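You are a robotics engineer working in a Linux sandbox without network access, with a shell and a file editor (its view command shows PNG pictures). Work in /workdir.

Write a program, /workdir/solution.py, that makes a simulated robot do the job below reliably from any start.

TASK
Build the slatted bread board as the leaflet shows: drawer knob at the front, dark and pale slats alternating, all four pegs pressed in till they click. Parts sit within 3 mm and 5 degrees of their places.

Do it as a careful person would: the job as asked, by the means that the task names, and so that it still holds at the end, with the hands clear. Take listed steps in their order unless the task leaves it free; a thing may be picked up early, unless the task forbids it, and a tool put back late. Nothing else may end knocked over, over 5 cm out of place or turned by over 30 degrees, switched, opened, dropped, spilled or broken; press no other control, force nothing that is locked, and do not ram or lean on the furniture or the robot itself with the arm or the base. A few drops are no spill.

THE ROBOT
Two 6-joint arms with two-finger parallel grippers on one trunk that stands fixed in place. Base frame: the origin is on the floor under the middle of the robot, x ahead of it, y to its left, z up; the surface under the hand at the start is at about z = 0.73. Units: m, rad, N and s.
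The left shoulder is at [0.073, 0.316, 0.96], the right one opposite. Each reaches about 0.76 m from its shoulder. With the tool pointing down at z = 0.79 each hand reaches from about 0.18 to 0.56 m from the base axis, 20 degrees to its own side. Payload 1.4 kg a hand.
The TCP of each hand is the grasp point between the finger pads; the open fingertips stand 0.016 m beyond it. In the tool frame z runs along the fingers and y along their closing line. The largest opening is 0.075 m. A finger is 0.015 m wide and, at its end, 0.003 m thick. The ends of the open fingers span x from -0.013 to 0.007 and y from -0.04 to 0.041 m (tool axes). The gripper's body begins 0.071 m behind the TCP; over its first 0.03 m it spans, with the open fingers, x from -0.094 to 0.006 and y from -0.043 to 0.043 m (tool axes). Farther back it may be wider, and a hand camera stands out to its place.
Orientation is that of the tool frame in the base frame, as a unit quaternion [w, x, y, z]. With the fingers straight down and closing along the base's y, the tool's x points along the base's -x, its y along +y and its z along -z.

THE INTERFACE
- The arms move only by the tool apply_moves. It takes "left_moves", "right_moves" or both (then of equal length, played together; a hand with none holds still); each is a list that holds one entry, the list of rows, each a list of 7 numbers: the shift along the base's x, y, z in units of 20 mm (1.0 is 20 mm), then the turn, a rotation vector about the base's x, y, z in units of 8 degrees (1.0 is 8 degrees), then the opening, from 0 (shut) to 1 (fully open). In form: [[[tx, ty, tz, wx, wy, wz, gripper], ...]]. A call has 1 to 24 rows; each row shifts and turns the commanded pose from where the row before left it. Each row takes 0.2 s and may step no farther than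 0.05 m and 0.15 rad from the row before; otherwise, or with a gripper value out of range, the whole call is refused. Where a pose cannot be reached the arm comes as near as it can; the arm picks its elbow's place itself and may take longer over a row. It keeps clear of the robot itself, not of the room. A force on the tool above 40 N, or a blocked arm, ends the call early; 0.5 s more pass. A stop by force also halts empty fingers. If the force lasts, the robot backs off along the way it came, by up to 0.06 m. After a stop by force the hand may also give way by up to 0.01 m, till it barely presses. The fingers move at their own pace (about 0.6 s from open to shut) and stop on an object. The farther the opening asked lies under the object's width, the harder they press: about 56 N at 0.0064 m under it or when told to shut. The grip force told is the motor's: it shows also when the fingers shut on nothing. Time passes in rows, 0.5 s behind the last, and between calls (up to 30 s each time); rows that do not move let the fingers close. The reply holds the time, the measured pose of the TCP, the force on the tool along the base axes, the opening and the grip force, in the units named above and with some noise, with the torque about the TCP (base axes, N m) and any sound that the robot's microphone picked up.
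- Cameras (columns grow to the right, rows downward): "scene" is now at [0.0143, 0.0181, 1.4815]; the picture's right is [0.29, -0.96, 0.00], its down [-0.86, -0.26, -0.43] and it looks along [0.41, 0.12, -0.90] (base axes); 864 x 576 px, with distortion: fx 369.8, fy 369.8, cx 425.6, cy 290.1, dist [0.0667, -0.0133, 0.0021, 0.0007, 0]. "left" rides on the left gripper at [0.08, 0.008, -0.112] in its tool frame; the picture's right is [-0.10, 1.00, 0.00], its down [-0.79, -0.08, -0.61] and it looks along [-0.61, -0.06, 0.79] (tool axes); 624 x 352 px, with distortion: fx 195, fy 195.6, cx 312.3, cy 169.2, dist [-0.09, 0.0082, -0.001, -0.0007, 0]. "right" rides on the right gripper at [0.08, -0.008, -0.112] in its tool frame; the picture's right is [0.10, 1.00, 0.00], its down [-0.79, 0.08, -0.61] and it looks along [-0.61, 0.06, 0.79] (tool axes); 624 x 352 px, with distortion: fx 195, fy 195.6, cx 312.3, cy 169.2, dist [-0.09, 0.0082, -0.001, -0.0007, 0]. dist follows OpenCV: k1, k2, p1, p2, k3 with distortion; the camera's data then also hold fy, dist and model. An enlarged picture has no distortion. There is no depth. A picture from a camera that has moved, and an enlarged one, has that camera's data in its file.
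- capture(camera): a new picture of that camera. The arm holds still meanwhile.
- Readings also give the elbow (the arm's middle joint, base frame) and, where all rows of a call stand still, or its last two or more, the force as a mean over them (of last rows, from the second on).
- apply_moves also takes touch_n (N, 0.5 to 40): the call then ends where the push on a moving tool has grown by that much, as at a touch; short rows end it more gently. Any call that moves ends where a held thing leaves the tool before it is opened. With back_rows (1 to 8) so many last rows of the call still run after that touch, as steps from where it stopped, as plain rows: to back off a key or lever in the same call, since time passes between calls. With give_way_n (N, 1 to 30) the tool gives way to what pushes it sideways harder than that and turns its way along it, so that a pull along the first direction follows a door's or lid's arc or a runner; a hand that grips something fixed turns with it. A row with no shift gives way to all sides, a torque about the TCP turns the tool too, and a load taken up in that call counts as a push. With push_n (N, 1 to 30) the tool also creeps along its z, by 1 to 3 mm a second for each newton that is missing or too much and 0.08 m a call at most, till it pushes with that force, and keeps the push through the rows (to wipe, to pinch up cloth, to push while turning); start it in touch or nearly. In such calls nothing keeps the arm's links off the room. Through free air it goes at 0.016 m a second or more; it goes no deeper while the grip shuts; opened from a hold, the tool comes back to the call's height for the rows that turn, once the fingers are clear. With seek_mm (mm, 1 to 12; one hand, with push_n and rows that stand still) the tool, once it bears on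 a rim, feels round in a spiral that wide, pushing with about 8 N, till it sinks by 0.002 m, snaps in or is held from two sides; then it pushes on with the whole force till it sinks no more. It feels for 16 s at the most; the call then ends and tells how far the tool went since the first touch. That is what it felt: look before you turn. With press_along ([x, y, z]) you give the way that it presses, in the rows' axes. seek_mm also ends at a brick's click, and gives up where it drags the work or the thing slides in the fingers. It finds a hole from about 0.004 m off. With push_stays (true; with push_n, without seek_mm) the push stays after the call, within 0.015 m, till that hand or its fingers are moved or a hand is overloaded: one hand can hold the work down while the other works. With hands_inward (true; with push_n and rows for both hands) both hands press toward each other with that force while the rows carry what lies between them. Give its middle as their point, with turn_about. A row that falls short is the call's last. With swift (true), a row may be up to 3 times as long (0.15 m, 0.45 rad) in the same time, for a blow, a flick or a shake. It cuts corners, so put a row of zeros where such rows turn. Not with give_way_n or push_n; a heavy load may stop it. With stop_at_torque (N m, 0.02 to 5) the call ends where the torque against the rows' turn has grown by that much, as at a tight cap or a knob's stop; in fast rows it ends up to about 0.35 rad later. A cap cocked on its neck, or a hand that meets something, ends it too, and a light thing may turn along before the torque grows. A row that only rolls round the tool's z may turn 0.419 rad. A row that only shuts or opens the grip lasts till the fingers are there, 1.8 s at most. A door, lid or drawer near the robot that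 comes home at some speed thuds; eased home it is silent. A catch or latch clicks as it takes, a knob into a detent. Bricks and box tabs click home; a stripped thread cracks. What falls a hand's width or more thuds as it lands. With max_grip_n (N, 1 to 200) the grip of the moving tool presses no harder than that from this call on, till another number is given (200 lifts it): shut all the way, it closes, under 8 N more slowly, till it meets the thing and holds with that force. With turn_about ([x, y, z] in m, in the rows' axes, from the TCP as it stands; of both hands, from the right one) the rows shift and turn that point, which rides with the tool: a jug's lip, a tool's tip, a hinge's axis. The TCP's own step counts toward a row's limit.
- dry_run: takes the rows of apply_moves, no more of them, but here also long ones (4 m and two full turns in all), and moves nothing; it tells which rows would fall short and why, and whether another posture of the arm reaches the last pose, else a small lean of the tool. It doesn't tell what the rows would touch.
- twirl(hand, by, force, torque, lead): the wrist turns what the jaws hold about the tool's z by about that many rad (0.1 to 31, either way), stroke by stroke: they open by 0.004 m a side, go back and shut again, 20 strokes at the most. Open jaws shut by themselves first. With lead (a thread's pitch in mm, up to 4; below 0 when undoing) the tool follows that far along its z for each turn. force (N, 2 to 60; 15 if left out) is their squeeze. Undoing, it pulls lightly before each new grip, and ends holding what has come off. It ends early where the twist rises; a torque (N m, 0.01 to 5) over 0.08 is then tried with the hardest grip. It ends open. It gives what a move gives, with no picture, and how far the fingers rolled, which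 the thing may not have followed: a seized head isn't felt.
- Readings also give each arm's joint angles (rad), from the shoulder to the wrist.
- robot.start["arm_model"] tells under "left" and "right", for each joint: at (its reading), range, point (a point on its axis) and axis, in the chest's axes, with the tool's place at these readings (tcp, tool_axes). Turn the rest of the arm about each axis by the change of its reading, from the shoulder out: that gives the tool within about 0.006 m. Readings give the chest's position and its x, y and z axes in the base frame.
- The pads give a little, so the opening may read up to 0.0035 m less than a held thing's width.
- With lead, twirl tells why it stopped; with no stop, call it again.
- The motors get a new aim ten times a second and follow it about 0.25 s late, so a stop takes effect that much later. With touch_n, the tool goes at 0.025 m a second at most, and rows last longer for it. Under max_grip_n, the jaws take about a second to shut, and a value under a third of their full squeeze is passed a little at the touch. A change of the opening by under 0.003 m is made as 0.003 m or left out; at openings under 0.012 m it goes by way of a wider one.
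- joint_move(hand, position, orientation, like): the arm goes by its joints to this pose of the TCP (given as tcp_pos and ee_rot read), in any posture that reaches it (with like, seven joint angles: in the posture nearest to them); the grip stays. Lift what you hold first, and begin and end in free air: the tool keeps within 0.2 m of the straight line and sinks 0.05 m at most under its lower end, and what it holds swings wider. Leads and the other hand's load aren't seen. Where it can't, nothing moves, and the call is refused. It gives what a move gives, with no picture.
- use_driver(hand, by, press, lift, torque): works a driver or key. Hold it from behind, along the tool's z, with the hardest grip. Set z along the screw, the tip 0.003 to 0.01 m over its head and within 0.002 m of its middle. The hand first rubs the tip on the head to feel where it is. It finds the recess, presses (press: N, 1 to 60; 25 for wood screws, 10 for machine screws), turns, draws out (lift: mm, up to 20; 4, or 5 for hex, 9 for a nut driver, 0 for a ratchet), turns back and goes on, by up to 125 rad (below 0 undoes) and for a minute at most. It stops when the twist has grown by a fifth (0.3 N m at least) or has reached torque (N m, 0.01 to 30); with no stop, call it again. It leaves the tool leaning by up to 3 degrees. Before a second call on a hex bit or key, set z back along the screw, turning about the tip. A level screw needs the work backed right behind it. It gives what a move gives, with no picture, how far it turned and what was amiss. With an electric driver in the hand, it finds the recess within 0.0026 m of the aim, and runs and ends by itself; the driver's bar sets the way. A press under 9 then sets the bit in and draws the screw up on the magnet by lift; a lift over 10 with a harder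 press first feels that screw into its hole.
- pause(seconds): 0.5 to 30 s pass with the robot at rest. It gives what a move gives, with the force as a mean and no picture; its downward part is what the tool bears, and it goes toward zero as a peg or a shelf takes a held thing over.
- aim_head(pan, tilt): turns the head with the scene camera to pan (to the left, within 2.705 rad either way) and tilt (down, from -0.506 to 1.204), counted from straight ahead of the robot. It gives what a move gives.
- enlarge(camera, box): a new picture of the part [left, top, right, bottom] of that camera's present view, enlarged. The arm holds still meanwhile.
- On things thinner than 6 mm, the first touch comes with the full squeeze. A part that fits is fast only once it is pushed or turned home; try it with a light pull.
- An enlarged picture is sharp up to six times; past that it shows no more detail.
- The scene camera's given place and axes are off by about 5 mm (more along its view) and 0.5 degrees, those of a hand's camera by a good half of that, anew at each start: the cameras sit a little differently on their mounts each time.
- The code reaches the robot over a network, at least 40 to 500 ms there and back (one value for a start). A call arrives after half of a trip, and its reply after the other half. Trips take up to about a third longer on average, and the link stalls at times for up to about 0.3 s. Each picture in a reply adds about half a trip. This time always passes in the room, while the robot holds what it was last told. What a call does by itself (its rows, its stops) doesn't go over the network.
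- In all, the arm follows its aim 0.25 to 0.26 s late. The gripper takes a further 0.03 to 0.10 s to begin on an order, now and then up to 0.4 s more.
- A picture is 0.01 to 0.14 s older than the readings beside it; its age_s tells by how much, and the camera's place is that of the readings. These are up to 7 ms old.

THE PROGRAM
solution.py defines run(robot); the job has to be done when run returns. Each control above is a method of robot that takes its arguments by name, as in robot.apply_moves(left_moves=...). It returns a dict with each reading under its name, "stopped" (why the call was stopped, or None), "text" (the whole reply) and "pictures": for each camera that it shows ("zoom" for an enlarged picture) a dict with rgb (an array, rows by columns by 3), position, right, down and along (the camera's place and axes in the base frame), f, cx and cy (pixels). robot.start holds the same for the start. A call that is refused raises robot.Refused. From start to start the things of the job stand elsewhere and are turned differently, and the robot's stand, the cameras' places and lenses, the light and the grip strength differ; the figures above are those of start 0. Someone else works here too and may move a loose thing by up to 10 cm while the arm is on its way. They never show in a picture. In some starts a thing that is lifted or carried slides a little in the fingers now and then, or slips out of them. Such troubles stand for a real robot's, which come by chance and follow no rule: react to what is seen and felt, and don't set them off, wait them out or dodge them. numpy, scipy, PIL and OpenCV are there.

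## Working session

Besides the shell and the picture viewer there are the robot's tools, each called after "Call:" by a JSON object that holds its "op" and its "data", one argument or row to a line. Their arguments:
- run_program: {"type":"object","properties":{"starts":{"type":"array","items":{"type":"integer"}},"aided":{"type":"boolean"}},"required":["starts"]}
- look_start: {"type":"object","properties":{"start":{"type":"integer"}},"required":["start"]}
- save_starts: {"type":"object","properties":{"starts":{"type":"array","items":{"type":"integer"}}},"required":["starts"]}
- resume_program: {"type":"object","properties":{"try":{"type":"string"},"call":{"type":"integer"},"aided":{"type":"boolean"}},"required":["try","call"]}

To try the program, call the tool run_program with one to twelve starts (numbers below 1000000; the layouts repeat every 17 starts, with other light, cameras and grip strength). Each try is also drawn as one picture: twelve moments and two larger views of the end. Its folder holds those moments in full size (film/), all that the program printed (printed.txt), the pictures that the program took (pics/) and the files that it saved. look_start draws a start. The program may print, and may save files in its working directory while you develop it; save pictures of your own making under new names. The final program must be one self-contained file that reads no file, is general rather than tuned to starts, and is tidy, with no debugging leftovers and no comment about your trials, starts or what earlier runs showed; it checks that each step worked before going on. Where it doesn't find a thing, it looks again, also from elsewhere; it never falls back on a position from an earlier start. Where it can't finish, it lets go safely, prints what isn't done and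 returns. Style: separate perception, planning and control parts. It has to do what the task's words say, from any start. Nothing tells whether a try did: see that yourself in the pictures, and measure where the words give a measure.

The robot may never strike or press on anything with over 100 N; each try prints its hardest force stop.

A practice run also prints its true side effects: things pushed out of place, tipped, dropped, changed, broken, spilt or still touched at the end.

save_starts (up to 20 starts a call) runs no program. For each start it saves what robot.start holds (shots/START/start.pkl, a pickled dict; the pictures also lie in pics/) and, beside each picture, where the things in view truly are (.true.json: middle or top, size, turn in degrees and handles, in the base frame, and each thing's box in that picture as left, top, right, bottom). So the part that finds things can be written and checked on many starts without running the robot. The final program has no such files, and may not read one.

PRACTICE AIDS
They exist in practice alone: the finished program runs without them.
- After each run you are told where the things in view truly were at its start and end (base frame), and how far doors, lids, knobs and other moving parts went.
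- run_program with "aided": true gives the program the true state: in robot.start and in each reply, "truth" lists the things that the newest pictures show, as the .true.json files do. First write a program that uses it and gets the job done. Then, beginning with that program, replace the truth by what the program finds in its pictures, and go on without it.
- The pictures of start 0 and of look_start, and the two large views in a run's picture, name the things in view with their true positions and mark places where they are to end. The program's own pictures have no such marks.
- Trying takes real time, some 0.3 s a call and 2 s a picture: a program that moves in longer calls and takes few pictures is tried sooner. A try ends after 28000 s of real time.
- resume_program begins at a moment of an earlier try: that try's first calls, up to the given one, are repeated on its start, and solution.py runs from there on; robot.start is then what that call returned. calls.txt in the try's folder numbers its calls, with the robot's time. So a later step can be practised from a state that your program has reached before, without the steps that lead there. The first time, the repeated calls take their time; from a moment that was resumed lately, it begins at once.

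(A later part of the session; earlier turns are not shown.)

```bash
cd /workdir && cat src/00_head.py src/10_shapes.py src/55_eyes.py
```

```text
"""Builds the slatted bread board with two arms.

Perception fits edge models of the kit to enlarged pictures, planning picks
reachable and collision-free grasps, control moves the soft arms in closed
loop, and the job at the end ties them together step by step.
"""
import itertools
import re
from collections import namedtuple

import cv2
import numpy as np
from scipy.ndimage import gaussian_filter1d
from scipy.spatial import ConvexHull

MM = 1e-3
DEG = np.pi / 180
TABLE_Z = 0.73
UP = np.array([0.0, 0.0, 1.0])


class Setback(Exception):
    """A step didn't go as planned."""


# ---------------------------------------------------------------------------
# Geometry
# ---------------------------------------------------------------------------

def rotation(vector):
    return cv2.Rodrigues(np.array(vector, float))[0]


def rotvec(R):
    return cv2.Rodrigues(np.ascontiguousarray(R[:3, :3]))[0].ravel()


def unit(v):
    v = np.asarray(v, float)
    return v / np.maximum(np.linalg.norm(v, axis=-1, keepdims=True), 1e-12)


def pose(position=(0, 0, 0), R=None):
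    T = np.eye(4)
    T[:3, 3] = position
    if R is not None:
        T[:3, :3] = R[:3, :3]
    return T


def flat_pose(x, y, z, yaw=0.0):
    return pose((x, y, z), rotation((0, 0, yaw)))


def turn(x=0.0, y=0.0, z=0.0):
    return pose(R=rotation((x, y, z)))


def inverse(T):
    return pose(-T[:3, :3].T @ T[:3, 3], T[:3, :3].T)


def carry(T, points):
    return np.asarray(points, float) @ T[:3, :3].T + T[:3, 3]


def nudge(six):
    return pose(six[:3], rotation(six[3:]))


def offset(A, B):
    """Shift and turn that lead from pose A to pose B, in A's axes."""
    D = inverse(A) @ B
    return np.r_[D[:3, 3], rotvec(D)]


def shifted(T, shift):
    return pose(shift) @ T


def yaw_of(T):
    return np.arctan2(T[1, 0] - T[0, 1], T[0, 0] + T[1, 1])


def angle_between(a, b):
    return np.arccos(np.clip(unit(a) @ unit(b), -1, 1))


def aligning(a, b):
    """The smallest rotation that takes direction a to direction b."""
    axis = np.cross(a, b)
    if np.linalg.norm(axis) < 1e-9:
        axis = np.cross(a, (0.6, 0.8, 0.1))
    return rotation(unit(axis) * angle_between(a, b))


def from_quaternion(q):
    w, v = q[0], np.array(q[1:], float)
    return rotation(unit(v) * 2 * np.arctan2(np.linalg.norm(v), w))


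def spread(shift, angle):
    """Standard deviations of a pose: mm and degrees, one or three of each."""
    return np.r_[np.broadcast_to(shift, 3) * MM, np.broadcast_to(angle, 3) * DEG]


# ---------------------------------------------------------------------------
# Shapes of the kit and of the gripper (mm; z up from the underside)
# ---------------------------------------------------------------------------

COLOURS = {
    "table": (185, 160, 115), "wood": (180, 122, 70), "mat": (108, 130, 158),
    "green": (66, 122, 85), "dark": (78, 52, 46), "pale": (218, 202, 165),
    "red": (172, 42, 38), "hole": (45, 28, 18), "brass": (160, 120, 35),
    "robot": (48, 48, 52), "paper": (215, 213, 210),
}


class Shape:
    """A union of convex solids, with the lines and circles that outline it."""

    def __init__(self):
        self.solids, self.pieces, self.lines, self.rings, self.tubes = [], [], [], [], []
        self.corners, self.blocks = np.zeros((0, 3)), np.zeros((0, 2, 3))

    def hull(self, points, colour):
        points = np.array(points, float) * MM
        planes = np.unique(ConvexHull(points).equations.round(7), axis=0)
        self.solids.append((planes, np.array(COLOURS[colour], float),
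                            points.min(0), points.max(0)))
        self.pieces.append(points)
        self.corners = np.vstack([self.corners, points])
        self.bounds = self.corners.min(0), self.corners.max(0)
        self.blocks = np.vstack([self.blocks, [[points.min(0), points.max(0)]]])
        return self

    def skin(self, step):
        """Points about step apart all over the surface."""
        points = []
        for piece in self.pieces:
            for a, b, c in piece[ConvexHull(piece).simplices]:
                n = int(np.linalg.norm([b - a, c - a, c - b], axis=1).max() / step * 1.5) + 1
                i, j = np.nonzero(np.add.outer(np.arange(n + 1), np.arange(n + 1)) <= n)
                points.append(a + np.outer(i, b - a) / n + np.outer(j, c - a) / n)
        points = np.vstack(points)
        first = np.unique(np.rint(points / step), axis=0, return_index=True)[1]
        return np.vstack([points[first]] + [p for p in self.pieces if len(p) <= 8])

    def box(self, xs, ys, zs, colour, outline=True):
        corners = np.array(list(itertools.product(xs, ys, zs)), float)
        if outline:
            self.lines += [(a * MM, b * MM) for a, b in itertools.combinations(corners, 2)
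                           if (a != b).sum() == 1]
        return self.hull(corners, colour)

    def rod(self, foot, top, radius, colour, bevel=0.0, outline=True):
        foot, top = np.array(foot, float), np.array(top, float)
        axis = unit(top - foot)
        across = aligning(UP, axis)[:, :2]
        angles = np.arange(16) * np.pi / 8
        circle = np.c_[np.cos(angles), np.sin(angles)] @ across.T * 1.01
        levels = [(foot, radius), (top - axis * bevel, radius), (top, radius - bevel)]
        if outline:
            self.rings += [(c * MM, across, r * MM) for c, r in levels[:2]]
            self.tubes.append((foot * MM, (top - axis * bevel) * MM, radius * MM))
        return self.hull(np.vstack([c + circle * r for c, r in levels]), colour)

    def hole(self, x, y, z, radius):
        self.rings.append((np.array([x, y, z]) * MM, np.eye(3)[:, :2], radius * MM))
        return self.rod((x, y, z - 1), (x, y, z + 0.02), radius, "hole", outline=False)


BASE_TOP, DOWEL_HEIGHT, RAIL_HEIGHT, KEEPER_HEIGHT = 14, 8, 34, 9
MAT_HEIGHT, HOLDER_HEIGHT = 8, 30
RAIL_X, HOLE_Y, BACK_Y = 88, 98, 102
NOTCH_PITCH, NOTCH_WIDTH, NOTCH_DEPTH, NOTCH_END = 26, 12.8, 12, -6.5
PEG_SHAFT, PEG_LENGTH = 50, 62
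RAIL_TOP = BASE_TOP + RAIL_HEIGHT
SLAT_Z, KEEPER_TOP = RAIL_TOP - NOTCH_DEPTH, RAIL_TOP + KEEPER_HEIGHT
PEG_Z = KEEPER_TOP - PEG_SHAFT


def base_shape():
    shape = Shape().box((-100, 100), (-110, 110), (2, BASE_TOP), "wood")
    for sx, sy in itertools.product((-1, 1), repeat=2):
        shape.hole(sx * RAIL_X, sy * HOLE_Y, BASE_TOP, 4.5)
    dowels = list(itertools.product((-RAIL_X, RAIL_X), (-65, 65))) + [(-50, BACK_Y), (50, BACK_Y)]
    for x, y in dowels:
        shape.rod((x, y, BASE_TOP), (x, y, BASE_TOP + DOWEL_HEIGHT), 4, "pale", bevel=1)
    return shape


def rail_shape():
    """The notches open toward +x."""
    floor = RAIL_HEIGHT - NOTCH_DEPTH
    shape = Shape().box((-12, 12), (-110, 110), (0, floor), "wood")
    shape.box((-12, NOTCH_END), (-110, 110), (floor, RAIL_HEIGHT), "wood")
    walls = [k * NOTCH_PITCH + s * NOTCH_WIDTH / 2 for k in range(-3, 4) for s in (-1, 1)]
    for ys in np.reshape([-110] + walls + [110], (-1, 2)):
        shape.box((NOTCH_END, 12), ys, (floor, RAIL_HEIGHT), "wood")
    return shape.hole(0, -HOLE_Y, RAIL_HEIGHT, 4.5).hole(0, HOLE_Y, RAIL_HEIGHT, 4.5)


def drawer_shape():
    """The origin is that of the drawer's place on the base; the knob points to -y."""
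    shape = Shape().box((-74.5, 74.5), (-115.5, -110), (0, 34), "green")
    shape.box((-74.4, 74.4), (-110, 93), (0, 1.5), "green", outline=False)
    for xs, ys in (((-74.4, -73), (-110, 93)), ((73, 74.4), (-110, 93)),
                   ((-74.4, 74.4), (91.6, 93)), ((-74.4, 74.4), (-110, -107))):
        shape.box(xs, ys, (1.5, 17.5), "green", outline=False)
    for x, y, z in ((74.4, 93, 17.5), (73, 91.6, 1.5)):
        path = np.array([(-x, -106, z), (-x, y, z), (x, y, z), (x, -106, z)]) * MM
        shape.lines += list(zip(path, path[1:]))
    shape.rod((0, -115.5, 16), (0, -122, 16), 3, "brass", outline=False)
    return shape.rod((0, -122, 16), (0, -130, 16), 7, "brass", bevel=1.5)


def keeper_shape():
    shape = Shape().box((-12, 12), (-110, 110), (0, KEEPER_HEIGHT), "dark")
    return shape.hole(0, -HOLE_Y, KEEPER_HEIGHT, 4.5).hole(0, HOLE_Y, KEEPER_HEIGHT, 4.5)


def peg_shape():
    """The origin is at the tip."""
    shape = Shape().rod((0, 0, PEG_SHAFT), (0, 0, 0), 4, "red", bevel=1.5)
    return shape.rod((0, 0, PEG_SHAFT), (0, 0, PEG_LENGTH), 8, "red", bevel=1.5)


def holder_shape(with_peg=False):
    shape = peg_shape() if with_peg else Shape()
    return shape.rod((0, 0, 0), (0, 0, HOLDER_HEIGHT), 10, "pale").hole(0, 0, HOLDER_HEIGHT, 4.5)


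def slat_shape(colour):
    return Shape().box((-6, 6), (-94, 94), (0, 12), colour)


SHAPES = {
    "base": base_shape(),
    "rail": rail_shape(),
    "back": Shape().box((-8, 8), (-75.5, 75.5), (0, RAIL_HEIGHT), "wood"),
    "drawer": drawer_shape(),
    "dark": slat_shape("dark"),
    "pale": slat_shape("pale"),
    "keeper": keeper_shape(),
    "peg": peg_shape(),
    "mat": Shape().box((-165, 165), (-160, 160), (0, MAT_HEIGHT), "mat"),
    "holder": holder_shape(),
    "full holder": holder_shape(with_peg=True),
}
ROUND = ("peg", "holder", "full holder")


def finger_shape(side):
    """A finger in the tool's axes, with its pad on y = 0."""
    def level(z, far, thick):
        return np.array([(x, side * y, z) for x in (far, 6.5) for y in (0, thick)], float)

    levels = [level(15.5, -5.3, 2.5), level(-11.5, -28.7, 7.6), level(-53, -72, 24.5),
              level(-68, -94, 24.5)]
    shape = Shape()
    for lower, upper in zip(levels, levels[1:]):
        shape.hull(np.vstack([lower, upper]), "robot")
    tip, knee, shin = (points * MM for points in levels[:3])
    shape.lines = [(tip[0], knee[0]), (tip[0], tip[2]), (tip[2], tip[3]), (tip[3], knee[3]),
                   (knee[3], shin[3])]
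    return shape


def palm_shape():
    shape = Shape().box((-94, 8), (-45, 45), (-75, -60), "robot", outline=False)
    shape.box((-80, -8), (-55, 55), (-103, -70), "robot", outline=False)
    return shape.rod((-44, 0, -100), (-44, 0, -250), 34, "robot", outline=False)


FINGERS = {side: finger_shape(side) for side in (-1, 1)}
PALM = palm_shape()
CAMERA_ARM = Shape().box((0, 106), (-22, 22), (-135, -98), "robot")


# ---------------------------------------------------------------------------
# Perception: taking pictures and keeping the table's model in step with them
# ---------------------------------------------------------------------------

WIDE_VIEW, TIP_VIEW = (60, 0, 564, 283), (222, 100, 402, 201)
FINE = (3 * MM, 1.9 * MM)
PADS = pose((0, 0, 10 * MM))
SLID = spread((1, 0.6, 6), (2, 6, 3))


class Eyes:
    def __init__(self, robot, hands, table):
        self.robot, self.hands, self.table = robot, hands, table
        self.scene, self.lens, self.tiles, self.doubted = None, None, [], []

    def aim_head(self, pan, tilt):
        self.robot.aim_head(pan=pan, tilt=tilt)
        self.lens = self.robot.capture(camera="scene")["pictures"]["scene"]
        self.scene = Frame(camera_pose(self.lens))

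    def scene_view(self, low, high):
        """An enlarged picture of a part of the table."""
        corners = [(x, y, z) for x, y in itertools.product(*zip(low, high)) for z in (TABLE_Z, 0.79)]
        uv = View(self.lens, self.scene).project(np.array(corners))[0]
        size = np.array(self.lens["rgb"].shape[1::-1])
        box = np.r_[np.maximum(uv.min(0) - 4, 0), np.minimum(uv.max(0) + 4, size)]
        picture = self.robot.enlarge(camera="scene", box=box.tolist())["pictures"]["zoom"]
        return View(picture, self.scene)

    def scene_tiles(self):
        low, high = self.table.area
        ys = np.linspace(low[1], high[1], 5)
        return [self.scene_view((low[0], a), (high[0], b)) for a, b in zip(ys, ys[1:])]

    def first_survey(self):
        """Finds the mats, the base between them and the parts, and trues up the scene camera on them."""
        table = self.table
        table.bodies.clear()
        finder = Finder(PlanView([self.scene_view(*table.area)], *table.area), table.bodies)
        if len(finder.find("mat", 2, 0.3)) < 2:
            return False
        table.bound()
        self.tiles = self.scene_tiles()
        finder.plan = PlanView(self.tiles, *table.area)
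        if not finder.find("base", 1, 0.45):
            return False
        base, = table.of_kind("base")
        if np.prod([mat.centre[1] - base.centre[1] for mat in table.of_kind("mat")]) > 0:
            return False
        table.base = base
        self.adjust(5 * MM, *FINE)
        finder.plan = PlanView(self.tiles, *table.area)
        finder.find_kit()
        self.adjust(*FINE)
        table.add_racks()
        finder.racks = table.racks
        for body in filter(finder.unsound, table.of_kind(*RACKED)):
            table.bodies.remove(body)
            finder.find_near(body)
        return True

    def adjust(self, *reaches):
        free = {b: leeway(b, 4, 1.5) for b in self.table.bodies}
        Fit(self.tiles, self.table.bodies, {self.scene: spread(5, 0.5), **free}).refine(*reaches)

    def survey(self):
        """Looks anew for loose things that don't show clearly in their places, or that the
        hands keep missing, and for all that is lost."""
        table, shares = self.table, {}
        for body in table.loose("holder", *GRIPS):
            fit = Fit(self.tiles, table.bodies, {body: leeway(body, 2, 1)}, [body])
            share, count = fit.refine(4 * MM, *FINE).support()
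            if (share < 0.62 and count > 3) or body.misses > 1:
                note("gone", body.kind, fit.support(), body.misses, body.centre / MM)
                fit.undo()
                if body.kind != "holder":
                    table.bodies.remove(body)
                    shares[body] = share
        before = list(table.bodies)
        decoys = [body for body in shares if body.misses > 1]
        table.lost += [body for body in shares if body not in decoys]
        finder = Finder(PlanView(self.tiles, *table.area), table.bodies, table.racks, decoys)
        for body in table.lost:
            if finder.lacks(body.kind) and not finder.find_near(body, 0.7):
                if shares.get(body, 0) > 0.5 and not body.misses:
                    finder.restore(body)
        finder.find_kit()
        for body, share in shares.items():
            if share > 0.4 and body.misses < 4 and finder.lacks(body.kind):
                finder.restore(body)
        table.lost = [body for body in table.lost if finder.lacks(body.kind) and body not in table.bodies]
        for b in table.bodies:
            if b not in before:
                note("found", b.kind, b.centre / MM, yaw_of(b.T) / DEG, b.T[2, :3] / DEG)

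    def search(self, hand):
        """Looks for the missing parts in a picture from a hand's camera."""
        table, view = self.table, self.look(hand)
        Finder(PlanView([view], *table.area), table.bodies, table.racks).find_kit()

    def view_table(self, whole):
        """New pictures of the board, or of all the table."""
        corners = self.table.base.corners[:, :2]
        self.tiles = (self.scene_tiles() if whole else
                      [self.scene_view(corners.min(0) - 0.03, corners.max(0) + 0.02)])
        return self.follow_board(whole)

    def stray_of(self, part):
        """How far a part of the board is seen to lie from where it is thought to."""
        fit = Fit(self.tiles, self.table.bodies, {part: leeway(part, 3, 1)}, [part])
        share = fit.search(9 * MM, 600).refine(4 * MM, *FINE).support()[0]
        note("check", part.kind, share, fit.strayed()[[0, 1, 5]] / spread(1, 1)[[0, 1, 5]])
        return share

    def support_for(self, part):
        """How well the pictures bear out that a part of the board lies just where it is thought to."""
        fit = Fit(self.tiles, self.table.bodies, {part: leeway(part, 0.3, 0.1)}, [part])
        share = fit.refine(*FINE).support()[0]
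        fit.undo()
        return share

    def follow_board(self, widely):
        """Finds the base again with what is built on it, searching outward from where it was."""
        base, board, bodies = self.table.base, self.table.board(), self.table.bodies
        loose = {b: leeway(b, 2, 0.6) for b in board if b.kind in ("drawer", "keeper")}
        was, best = base.T, (0.0, base.T)
        radius = 6 if widely else 1
        trials = [t for t in itertools.product(range(-6, 7), range(-6, 7), range(-6, 7, 3))
                  if np.linalg.norm(t) <= radius]
        for x, y, swing in sorted(trials, key=np.linalg.norm):
            base.put(was @ flat_pose(20 * MM * x, 20 * MM * y, 0, 4 * DEG * swing))
            Fit(self.tiles, bodies, {base: leeway(base, 7, 4)}, board).search(22 * MM, 1500).refine(5 * MM)
            Fit(self.tiles, bodies, {base: leeway(base, 3, 1)}, board).search(8 * MM, 600)
            fit = Fit(self.tiles, bodies, {base: leeway(base, 3, 1), **loose}, board)
            share, found = fit.refine(*FINE).support()[0], base.T
            fit.undo()
            best = max(best, (share, found), key=lambda pair: pair[0])
            if share > 0.62:
                break
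        base.put(best[1] if best[0] > 0.45 else was)
        note("board", best[0], offset(was, base.T) / spread(1, 1))
        return best[0] > 0.45

    def fit(self, hand, view, free, measured=None):
        return Fit([view], self.table.bodies + hand.bodies, free, measured)

    def look(self, hand, box=WIDE_VIEW, without=(), bent=False):
        """Takes a picture and finds the hand's place from what it shows.

        An arm that bears on something is bent: the picture then tells nothing about its joints.
        """
        view = hand.picture(box)
        anchors = [b for b in self.table.bodies if b.trusted and b is not hand.load
                   and b not in without and view.shows(b.probes).any()]
        doubt = 1.3 * hand.model.doubt(hand.reading) + (spread(2, 0.8) if bent else spread(0.6, 0.1))
        trials = []
        for widening in (1, 2.5, 6):
            wider = np.minimum(widening * doubt, np.maximum(2.5 * doubt, spread(8, 2)))
            reach = np.clip(5 * wider[:3].max(), 8 * MM, 40 * MM)
            fit = self.fit(hand, view, {hand.frame: wider}, anchors)
            share, count = fit.search(reach, 1200 if reach < 20 * MM else 3000).refine(
                *[8 * MM] * int(reach > 20 * MM), 4 * MM, *FINE).support()
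            merit = share * (count > 15) - 0.1 * (widening > 1 and hand.calibrated)
            trials.append((merit, wider, hand.frame.local))
            if merit <= 0.55:
                note("look?", share, count, fit.strayed() / spread(1, 1))
            fit.undo()
            if count <= 15 and hand.calibrated and widening == 1:
                return view
            if merit > 0.55:
                break
        merit, doubt, found = max(trials, key=lambda trial: trial[0])
        if merit < 0.45:
            if box is not WIDE_VIEW:
                return view
            hand.model.loosen(4)
            raise Setback("the %s camera doesn't show what it should" % hand.side)
        hand.frame.local = found
        roots = dict.fromkeys(b.chain()[-1] for b in anchors)
        free = {b: leeway(b, 1.5 if b is self.table.base else 1, 0.3) for b in roots}
        fit = self.fit(hand, view, {hand.frame: doubt, **free}, anchors).refine(*FINE)
        seen = hand.frame.T
        fit.undo()
        if not bent:
            hand.model.update(hand.reading, seen, fit.covariance[:6, :6])
        hand.frame.local = seen if bent else hand.model.true(hand.reading)
        return view

    def close_box(self, hand, points):
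        """The part of a hand camera's picture that holds some points."""
        uv = View(hand.lens, hand.camera).project(points)[0]
        middle, size = (uv.min(0) + uv.max(0)) / 2, np.array(hand.lens["rgb"].shape[1::-1])
        half = np.clip((np.ptp(uv, axis=0) / size).max() + 0.1, 0.4, 0.8) * size / 2
        middle = np.clip(middle, half, size - half)
        return np.r_[middle - half, middle + half].tolist()

    def find_fingers(self, hand):
        """Measures where the hand's camera sits against the open fingertips."""
        view, seen = hand.picture(TIP_VIEW), hand.camera.T
        tips = Frame(hand.frame.T)
        fingers = [Body("finger", f.local, tips, f.shape) for f in hand.fingers.values()]
        fit = Fit([view], self.table.bodies + fingers, {tips: spread(3, 0.02)}, fingers)
        if fit.search(9 * MM, 800).refine(3 * MM, 1.5 * MM, 0.8 * MM).support()[0] < 0.6:
            return False
        hand.camera.local = inverse(tips.T) @ seen
        return True

    def find_part(self, hand, view, part, doubt, others=()):
        """Fits a part, with what rides on it, to a hand's picture; tells if that bears it out."""
        fit = Fit([view, *others], self.table.bodies + hand.bodies, {part: doubt},
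                  [b for b in self.table.bodies if b is part or (b.trusted and part in b.chain())])
        reach = np.clip(3 * doubt[:3].max() + 0.2 * doubt[3:].max(), 6 * MM, 25 * MM)
        quality, nearby = fit.refine(4 * MM, *FINE).quality(part), part.local
        fit.undo()
        farther = fit.search(reach, 800).refine(4 * MM, *FINE).quality(part)
        if farther > quality + 0.05:
            quality = farther
        else:
            part.local = nearby
        note("seen", part.kind, quality, farther, fit.strayed() / spread(1, 1))
        if quality < 0.38:
            fit.undo()
        return quality >= 0.38

    def mind_neighbours(self, hand, view):
        """Makes sure that the loose things near a hand are where they are thought to be."""
        for body in self.table.loose(*GRIPS):
            distance = np.linalg.norm((body.probes - hand.frame.T[:3, 3])[:, :2], axis=1).min()
            if distance < 0.16 and body not in self.doubted and view.shows(body.probes).any():
                fit = self.fit(hand, view, {body: leeway(body, 1.5, 0.7)}, [body])
                share, count = fit.refine(4 * MM, *FINE).support()
                fit.undo()
                if share < 0.3 and count >= 12:
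                    self.doubted.append(body)
                    raise Setback("a %s has been moved" % body.kind)

    def second_view(self, hand):
        """The board and a hand's load from the scene camera, trued up on the board as it is known."""
        board = self.table.board()
        points = np.vstack([self.table.base.corners, hand.load.corners + (0.03, 0, 0)])[:, :2]
        view = self.scene_view(points.min(0) - 0.01, points.max(0) + 0.01)
        view.frame = Frame(self.scene.T)
        fit = Fit([view], self.table.bodies + hand.bodies + [hand.arm()],
                  {view.frame: spread(2, 0.02)}, [body for body in board if body.trusted])
        share = fit.search(7 * MM, 400).refine(*FINE).support()[0]
        note("second", fit.support(), fit.strayed()[:3] / MM)
        return [view] if share > 0.45 else []

    def find_load(self, hand, views, doubt):
        """Measures how a part lies in the hand; doubt is along it, across it and upward.

        If the pictures bear that out poorly, the part may have slid down or swung between
        the pads. Tells whether they leave it believable that the part is where it is put.
        """
        part, closing = hand.load, hand.frame.T[:3, 1]
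        along = unit(np.cross(closing, UP))
        hold = Frame(PADS, hand.frame)
        hold.put(pose(hold.T[:3, 3], np.c_[along, closing, np.cross(along, closing)]))
        part.ride_on(hold)
        before = hold.local
        bodies = self.table.bodies + hand.bodies + [hand.arm()]
        fit = Fit(views, bodies, {hold: doubt}, [part])
        reach = max(2.5 * doubt[:3].max() + 0.2 * doubt[4], 5 * MM)
        share, count = fit.search(reach, 1200).refine(4 * MM, *FINE).support()
        best = hold.local if share > 0.3 else before
        note("held", share, [len(e.uv) for e in fit.edges], offset(before, hold.local) / spread(1, 1))
        if share < 0.7:
            hold.local = before @ pose(UP * -5 * MM)
            fit = Fit(views, bodies, {hold: SLID}, [part]).search(25 * MM, 3000)
            if_slid = fit.refine(8 * MM, 4 * MM, *FINE).support()[0]
            note("slid?", if_slid, [len(e.uv) for e in fit.edges], offset(before, hold.local) / spread(1, 1))
            if if_slid > max(share + 0.15, share + 16 / max(count, 1), 0.55):
                best, share = hold.local, if_slid
        hold.local = best
        part.ride_on(hand.frame)
        return share > 0.25 or count < 40

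    def find_depth(self, peg, views, others=()):
        """Finds how deep a peg stands in its hole; gives the share of its edges that is borne out."""
        trials = []
        for z in np.arange(PEG_Z, RAIL_TOP + 6, 3) * MM:
            peg.local[2, 3] = z
            fit = Fit(views, self.table.bodies + list(others), {peg: spread((0.7, 0.7, 1.2), 0.01)}, [peg])
            share, count = fit.refine(*FINE).support()
            trials.append((share * count / (count + 3), peg.local))
            fit.undo()
        share, best = max(trials, key=lambda trial: trial[0])
        peg.local[2, 3] = best[2, 3]
        note("depth", share, best[:3, 3] / MM)
        return share
```

```bash
cd /workdir && cat src/70_job.py src/50_control.py
```

```text
# ---------------------------------------------------------------------------
# The job
# ---------------------------------------------------------------------------

# seats: the poses, in the base's frame, in which a part may be left at this place
Place = namedtuple("Place", "name kind seats")


def place(name, kind, xyz, yaws):
    return Place(name, kind, np.array([flat_pose(*np.array(xyz) * MM, yaw * DEG) for yaw in yaws]))


SIDES = (("right", 1), ("left", -1))
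STEPS = [
    [place(side + " rail", "rail", (s * RAIL_X, 0, BASE_TOP), [90 + 90 * s]) for side, s in SIDES],
    [place("back rail", "back", (0, BACK_Y, BASE_TOP), (90, -90))],
    [place("drawer", "drawer", (0, -0.4, BASE_TOP), [0])],
    [place("dark slat %d" % (k + 4), "dark", (0, k * NOTCH_PITCH, SLAT_Z), (90, -90)) for k in (3, 1, -1, -3)],
    [place("pale slat %d" % (k + 4), "pale", (0, k * NOTCH_PITCH, SLAT_Z), (90, -90)) for k in (2, 0, -2)],
    [place(side + " keeper", "keeper", (s * RAIL_X, 0, RAIL_TOP), (0, 180)) for side, s in SIDES],
    [place("%s %s peg" % (end, side), "peg", (s * RAIL_X, e * HOLE_Y, PEG_SET), range(0, 360, 10))
     for end, e in (("back", 1), ("front", -1)) for side, s in SIDES],
]
# Parts that nothing locates, and between which bounds their ends may be seen, in mm along the base's x and y.
# Rails confine the drawer on three sides, and the pegs draw a keeper into its place.
SLIDING = {"drawer": ((-3.5, -1.9), (3.5, 3.8)), "keeper": ((-5.5, -5.5), (5.5, 5.5))}
HEAD_AIMS = ((0.15, 1.1), (0.0, 1.0), (0.35, 1.0), (0.15, 1.2))
PATIENCE, MOST_SETBACKS = 7, 40


def note(*words):
    pass


class Job:
    def __init__(self, robot):
        self.robot = robot
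        self.hands = [Hand(robot, side) for side in ("left", "right")]
        self.table = Table()
        self.eyes = Eyes(robot, self.hands, self.table)
        self.planner = Planner(self.hands, self.table)
        self.skills = Skills(self.hands, self.table, self.eyes, self.planner)
        self.head_aims, self.trouble, self.tows = itertools.cycle(HEAD_AIMS), None, 0
        self.done, self.checked, self.clicked = {}, set(), set()

    def open_places(self, step):
        return [spot for spot in step if spot.name not in self.done]

    # -- keeping track --------------------------------------------------------

    def take_stock(self):
        """Clears the hands away and brings the model of the table up to date."""
        for hand in self.hands:
            self.skills.withdraw(hand)
        if self.table.base is None:
            self.eyes.aim_head(*next(self.head_aims))
            if not self.eyes.first_survey():
                raise Setback("the mats or the base weren't found")
        else:
            if not self.eyes.view_table(whole=True):
                raise Setback("the board wasn't found")
            self.check_parts()
            self.eyes.survey()
            for spot in next(filter(None, map(self.open_places, STEPS)), ()):
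                self.recognise(spot)
        self.table.bound()

    def inspect(self):
        for hand in self.hands:
            self.skills.park(hand)
        self.skills.attempt = None
        if not (self.eyes.view_table(whole=False) and self.check_parts()):
            raise Setback("a part isn't in its place")

    def check_parts(self):
        """Measures the parts that are new or could have moved; those out of place count as loose again."""
        all_well = True
        for spot in itertools.chain(*STEPS):
            part = self.done.get(spot.name)
            if part is None or (spot.name in self.checked and part.kind not in ("peg", *SLIDING)):
                continue
            if self.is_seated(part, spot):
                self.checked.add(spot.name)
                continue
            all_well = False
            del self.done[spot.name]
            self.checked.discard(spot.name)
            self.clicked.discard(spot.name)
            part.ride_on(None)
        return all_well

    def is_seated(self, part, spot):
        known = spot.name in self.checked
        if part.kind == "peg":
            share = self.eyes.find_depth(part, self.eyes.tiles)
            return share > (0.25 if known else 0.45) and part.local[2, 3] < (RAIL_TOP - 4) * MM
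        before = part.local
        share = self.eyes.stray_of(part)
        if share < 0.5:
            part.local = before
            return known and self.eyes.support_for(part) > 0.3
        seat, miss = self.nearest_seat(part, spot)
        if part.kind in SLIDING:
            low, high = np.array(SLIDING[part.kind]) * MM
            return ((miss[:, :2] > low) & (miss[:, :2] < high)).all()
        seen, part.local = part.local, seat.copy()
        if np.abs(miss).max() < 2.5 * MM or self.eyes.support_for(part) > share - 0.1:
            return True
        part.local = seen
        return False

    def nearest_seat(self, part, spot):
        """The seat that a part is nearest to, and how far its ends are off along the base's axes."""
        base = self.table.base.T
        return min(((seat, miss_of(part, base @ seat) @ base[:3, :3]) for seat in spot.seats),
                   key=lambda pair: np.abs(pair[1]).max())

    def recognise(self, spot):
        """A part that was lost on its way may have come to sit in its place."""
        table = self.table
        if spot.kind == "peg" and len(table.of_kind("peg")) < KIT["peg"]:
            peg = Body("peg", spot.seats[0], table.base)
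            table.bodies.append(peg)
            if self.eyes.find_depth(peg, self.eyes.tiles) < 0.55:
                table.bodies.remove(peg)
            elif peg.local[2, 3] < (RAIL_TOP - 4) * MM:
                self.done[spot.name] = peg
            else:
                peg.ride_on(None)
        for part in table.loose(spot.kind) if spot.kind != "peg" else ():
            if np.abs(self.nearest_seat(part, spot)[1]).max() < 1.8 * MM:
                part.ride_on(table.base)
                self.done[spot.name] = part

    # -- building ---------------------------------------------------------------

    def parts_for(self, spots):
        """The loose parts to choose from; one that lies on the board has to be cleared first."""
        table, kind = self.table, spots[0].kind
        if not table.loose(kind):
            self.skills.search(kind)
        parts = sorted(table.loose(kind), key=lambda b: b.centre[0])
        astray = [b for b in parts if footprint_has(table.base, b.centre, 10 * MM)]
        there = (table.base.T @ spots[0].seats[0])[:3, 3]
        return [min(astray, key=lambda b: np.linalg.norm(b.centre - there))] if astray else parts

    def fill(self, spots):
        """Takes a part to one of these places, or to where it can be taken better."""
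        table, planner, skills = self.table, self.planner, self.skills
        parts = self.parts_for(spots)
        if spots[0].kind in SLIDING and self.slide_home(parts[0], spots[0]):
            return
        options = [(planner.move_for(parts, table.base.T @ s.seats), s) for s in spots]
        options = [option for option in options if option[0]]
        if not options:
            raise Setback("no way was found to fit the " + spots[0].name)
        move, spot = max(options, key=lambda option: option[0].cost)
        hand, part = move.hand, move.part
        note("MOVE", spot.name, hand.side, move.cost, move.roll, move.rest is not None, "w", move.width / MM, "p", angle_between(-move.grasp[:3, 2], UP) / DEG)
        skills.take(move)
        goals = table.base.T @ spot.seats if move.rest is None else move.rest[None]
        k = planner.goal_for(hand, goals)
        if k is None:
            skills.put_down(hand, planner.rest_for(hand))
        elif move.rest is not None:
            skills.put_down(hand, move.rest)
        else:
            skills.put_in(hand, spot.seats[k])
            self.done[spot.name] = part

    def slide_home(self, part, spot):
        """Slides a part that lies flat close by its place; tells if it is such a one."""
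        goal = self.table.base.T @ self.nearest_seat(part, spot)[0]
        near = (np.abs(offset(goal, part.T)) < spread((20, 40, 2), (1.5, 1.5, 12))).all()
        move = near and self.planner.direct(part, goal[None])
        if move:
            note("SLIDE", spot.name, offset(goal, part.T) / spread(1, 1))
            self.skills.slide(move, part, goal, 1.2 * MM)
            part.ride_on(self.table.base)
            self.done[spot.name] = part
        return bool(move)

    def draw_board_near(self):
        """Slides the board toward the robot, by a rail, till both arms can work on all of it."""
        table, base = self.table, self.table.base
        mats = table.of_kind("mat")
        front = min(mat.corners[:, 0].min() for mat in mats)
        heading = np.mean([yaw_of(mat.T) for mat in mats])
        middle = np.mean([mat.T[:2, 3] for mat in mats], 0)
        x = max(0.39, front + 0.085)
        goal = flat_pose(x, middle[1] + (x - middle[0]) * np.tan(heading), TABLE_Z, heading - np.pi / 2)
        way = offset(base.T, goal)
        if abs(way[1]) < 15 * MM * (1 + self.tows) and abs(way[5]) < 7 * DEG * (1 + self.tows):
            return
        moves = (self.planner.direct(rail, (goal @ rail.local)[None], TOWING_GRASPS)
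                 for rail in table.of_kind("rail"))
        move = min(filter(None, moves), key=lambda m: m.cost, default=None)
        if move:
            note("DRAG", move.hand.side, move.cost, way / spread(1, 1))
            self.checked.clear()
            self.tows += 1
            self.skills.slide(move, base, goal, 9 * MM)
            self.inspect()

    def build(self):
        for number, step in enumerate(STEPS):
            if all(spot.name in self.checked for spot in step):
                continue
            if number == 1 and self.open_places(step):
                self.draw_board_near()
            for _ in range(3 * len(step)):
                spots = self.open_places(step)
                if spots:
                    self.fill(spots if number == 0 else spots[:1])
            if self.open_places(step):
                raise Setback("a part couldn't be brought to its place")
            self.inspect()
        for spot in STEPS[-1]:
            if spot.name not in self.clicked and self.skills.press(self.done[spot.name]):
                self.clicked.add(spot.name)
        self.inspect()
        if len(self.clicked) < len(STEPS[-1]):
            raise Setback("a peg didn't click")

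    def work(self):
        """Builds on till the board is done, or setbacks come with no progress between them."""
        best, in_a_row = 0, 0
        for _ in range(MOST_SETBACKS):
            try:
                self.take_stock()
                self.build()
                return True
            except (Setback, self.robot.Refused) as setback:
                note("SETBACK", setback)
                self.trouble = setback
            if self.skills.attempt:
                hand, T = self.skills.attempt
                hand.mishaps.append(T)
                self.skills.attempt = None
            progress = len(self.done) + len(self.checked) + len(self.clicked)
            best, in_a_row = max(best, progress), 1 if progress > best else in_a_row + 1
            if in_a_row == PATIENCE:
                break
        return False

    def give_up(self):
        for hand in self.hands:
            for step in (self.skills.withdraw, self.skills.release, self.skills.withdraw):
                try:
                    step(hand)
                except (Setback, self.robot.Refused):
                    continue
        left = [spot.name for spot in itertools.chain(*STEPS) if spot.name not in self.checked]
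        left += ["pressing the " + spot.name for spot in STEPS[-1] if spot.name not in self.clicked]
        print("Stopped, because %s. Not done: %s." % (self.trouble, ", ".join(left) or "the last check"))


def run(robot):
    job = Job(robot)
    if job.work():
        print("The bread board is built, and all four pegs have clicked.")
    else:
        job.give_up()
# ---------------------------------------------------------------------------
# Control: one hand
# ---------------------------------------------------------------------------

FULL_OPENING = 75 * MM
ROW_SHIFT, ROW_TURN, ROWS_PER_CALL = 20 * MM, 8 * DEG, 24
FAST, GENTLE = 40 * MM, 8 * MM
SHORTFALL = re.compile(r"row (?P<row>\d+): .*?short by (?P<shift>[\d.]+) m and (?P<turn>[\d.]+) rad")


def between(A, B, t):
    return pose(A[:3, 3] + t * (B[:3, 3] - A[:3, 3]), A @ turn(*t * rotvec(inverse(A) @ B)))


def paced(poses, step, ease=True):
    """Poses for successive rows along a path; eased, it starts and ends at half speed."""
    ways = [offset(A, B) for A, B in zip(poses, poses[1:])]
    angle = min(step / 0.08, 0.125)
    lengths = [max(np.linalg.norm(w[:3]) / step, np.linalg.norm(w[3:]) / angle, 1e-6) for w in ways]
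    marks = np.r_[0, np.cumsum(lengths)]
    speeds = np.ones(int(np.ceil(marks[-1])))
    if ease and marks[-1] > 0.5:
        speeds = np.r_[0.5, speeds[1:], 0.5]
    places = np.interp(np.cumsum(speeds) / speeds.sum() * marks[-1], marks, np.arange(len(marks)))
    starts = np.minimum(places.astype(int), len(ways) - 1)
    return [between(poses[k], poses[k + 1], p - k) for k, p in zip(starts, places)]


class Hand:
    """Moves one arm to true poses, and knows where its fingers, camera and load are."""

    def __init__(self, robot, side):
        self.robot, self.side, start = robot, side, robot.start
        model = start["arm_model"][side]
        chest = pose(start["chest position"], np.array(start["chest axes"]).T)
        self.model = Calibration(Kinematics(model, chest))
        self.reading = self.command = chest @ pose(model["tcp"], np.array(model["tool_axes"]).T)
        self.lens = start["pictures"][side]
        self.mount = inverse(self.reading) @ camera_pose(self.lens)
        self.seen_at = self.reading
        self.frame = Frame(self.reading)
        self.camera = Frame(self.mount, self.frame)
        self.fingers = {s: Body("robot", np.eye(4), self.frame, FINGERS[s], False) for s in FINGERS}
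        self.bodies = [Body("robot", np.eye(4), self.frame, PALM, False), *self.fingers.values()]
        self.opening, self.load, self.parked, self.calibrated = FULL_OPENING, None, False, False
        self.load_width, self.shortfall, self.mishaps = 0.0, 0.0, []
        self.take_in(start)

    def take_in(self, reply):
        self.reply = reply
        self.reading = pose(reply[self.side + "_tcp_pos"], from_quaternion(reply[self.side + "_ee_rot"]))
        self.width, self.elbow = reply[self.side + "_width"], reply[self.side + "_elbow"]
        self.frame.local = self.model.true(self.reading)
        for side, finger in self.fingers.items():
            finger.local = pose((0, side * self.width / 2, 0))

    def arm(self):
        """What else of the arm may hide things from the scene camera, roughly."""
        elbow = carry(inverse(self.frame.T), self.elbow) / MM
        shape = Shape().hull(CAMERA_ARM.corners / MM, "robot")
        shape.rod((-44, 0, -240), elbow, 45, "robot", outline=False)
        return Body("robot", np.eye(4), self.frame, shape, False)

    def in_steps(self, targets):
        """Commands for successive rows that lead through some targets, none too long for a row or a joint."""
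        steps = []
        for A, B in zip([self.command] + targets, targets):
            shift, twist = np.linalg.norm(offset(A, B).reshape(2, 3), axis=1)
            bend = np.ptp(self.model.kinematics.joints(np.array([A, B]))[:, 2])
            count = int(max(shift / 0.049, twist / 0.148, bend / 0.2)) + 1
            steps += [between(A, B, (k + 1) / count) for k in range(count)]
        return steps

    def row(self, A, B):
        shift, twist = B[:3, 3] - A[:3, 3], rotvec(B @ inverse(A))
        return np.r_[shift / ROW_SHIFT, twist / ROW_TURN, self.opening / FULL_OPENING].round(5).tolist()

    def play(self, poses, **options):
        """Rows through true poses; gives why they were stopped, or None. It goes on after a near miss."""
        steps = self.in_steps([self.model.reading(T) for T in poses])
        self.parked = False
        while steps:
            batch, steps = steps[:ROWS_PER_CALL], steps[ROWS_PER_CALL:]
            rows = [self.row(A, B) for A, B in zip([self.command] + batch, batch)]
            self.take_in(self.robot.apply_moves(**{self.side + "_moves": [rows]}, **options))
            stopped, fell_short = self.reply["stopped"], "out of reach" in self.reply["text"]
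            self.command = self.reading if stopped or fell_short or "push_n" in options else batch[-1]
            self.mind_load()
            if stopped:
                return stopped
            if fell_short:
                miss = SHORTFALL.search(self.reply["text"])
                if not miss or float(miss["shift"]) > 15 * MM or float(miss["turn"]) > 6 * DEG:
                    return "a pose was out of reach"
                steps = self.in_steps(batch[int(miss["row"]):] + steps)
        return None

    def heard_click(self):
        return any(sound in str(self.reply.get("heard")) for sound in ("click", "snap"))

    def mind_load(self):
        part = self.load
        if part and (self.width < self.load_width - 4 * MM or "left the tool" in (self.reply["stopped"] or "")):
            part.ride_on(None)
            self.load = None
            raise Setback("the %s slipped out of the fingers" % part.kind)

    def trace(self, poses, step=GENTLE):
        """Goes through poses that may bring it into light touch with the work."""
        path = [self.aim] + list(poses)
        stopped = self.play([T for leg in zip(path, path[1:]) for T in paced(leg, step, ease=False)])
        if stopped:
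            raise Setback(stopped)

    @property
    def aim(self):
        return self.model.true(self.command)

    def follow(self, legs, step=FAST):
        """Goes along paths in free air, and takes up half of what the arm then falls short by."""
        legs = [[self.aim] + legs[0][1:]] + legs[1:]
        stopped = self.play([T for leg in legs for T in paced(leg, step)])
        if stopped:
            raise Setback(stopped)
        self.shortfall, twist = np.linalg.norm(offset(self.command, self.reading).reshape(2, 3), axis=1)
        share = 1 / max(2, self.shortfall / (6 * MM), twist / (3 * DEG))
        self.command = between(self.command, self.reading, share)

    def go(self, T, step=FAST):
        self.follow([[self.aim, T]], step)

    def settle(self, T, points, tolerance, tries=4):
        """Goes to a pose till the given points of the tool are within tolerance of their places."""
        for _ in range(tries):
            miss = carry(self.frame.T, points) - carry(T, points)
            if np.linalg.norm(miss * (1, 1, 0.4), axis=1).max() < tolerance:
                break
            self.go(T, GENTLE)
            if self.shortfall > 8 * MM:
                raise Setback("something holds the %s hand back" % self.side)

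    def relax(self):
        """Stops pulling or pushing on whatever holds the hand back."""
        self.play(paced([self.aim, self.model.true(self.reading)], GENTLE, ease=False))

    def set_opening(self, opening):
        self.opening = opening
        return self.play([self.aim])

    def picture(self, box):
        """An enlarged picture from the hand's camera, once it is at rest; the hand's pose is taken from it."""
        for _ in range(4):
            picture = self.robot.enlarge(camera=self.side, box=list(box))["pictures"]["zoom"]
            before, self.reading = self.reading, camera_pose(picture) @ inverse(self.mount)
            shift, twist = np.linalg.norm(offset(before, self.reading).reshape(2, 3), axis=1)
            if shift < 2.3 * MM and twist < 0.4 * DEG:
                break
        self.model.drift(self.seen_at, self.reading)
        self.seen_at = self.reading
        self.frame.local = self.model.true(self.reading)
        return View(picture, self.camera)
```

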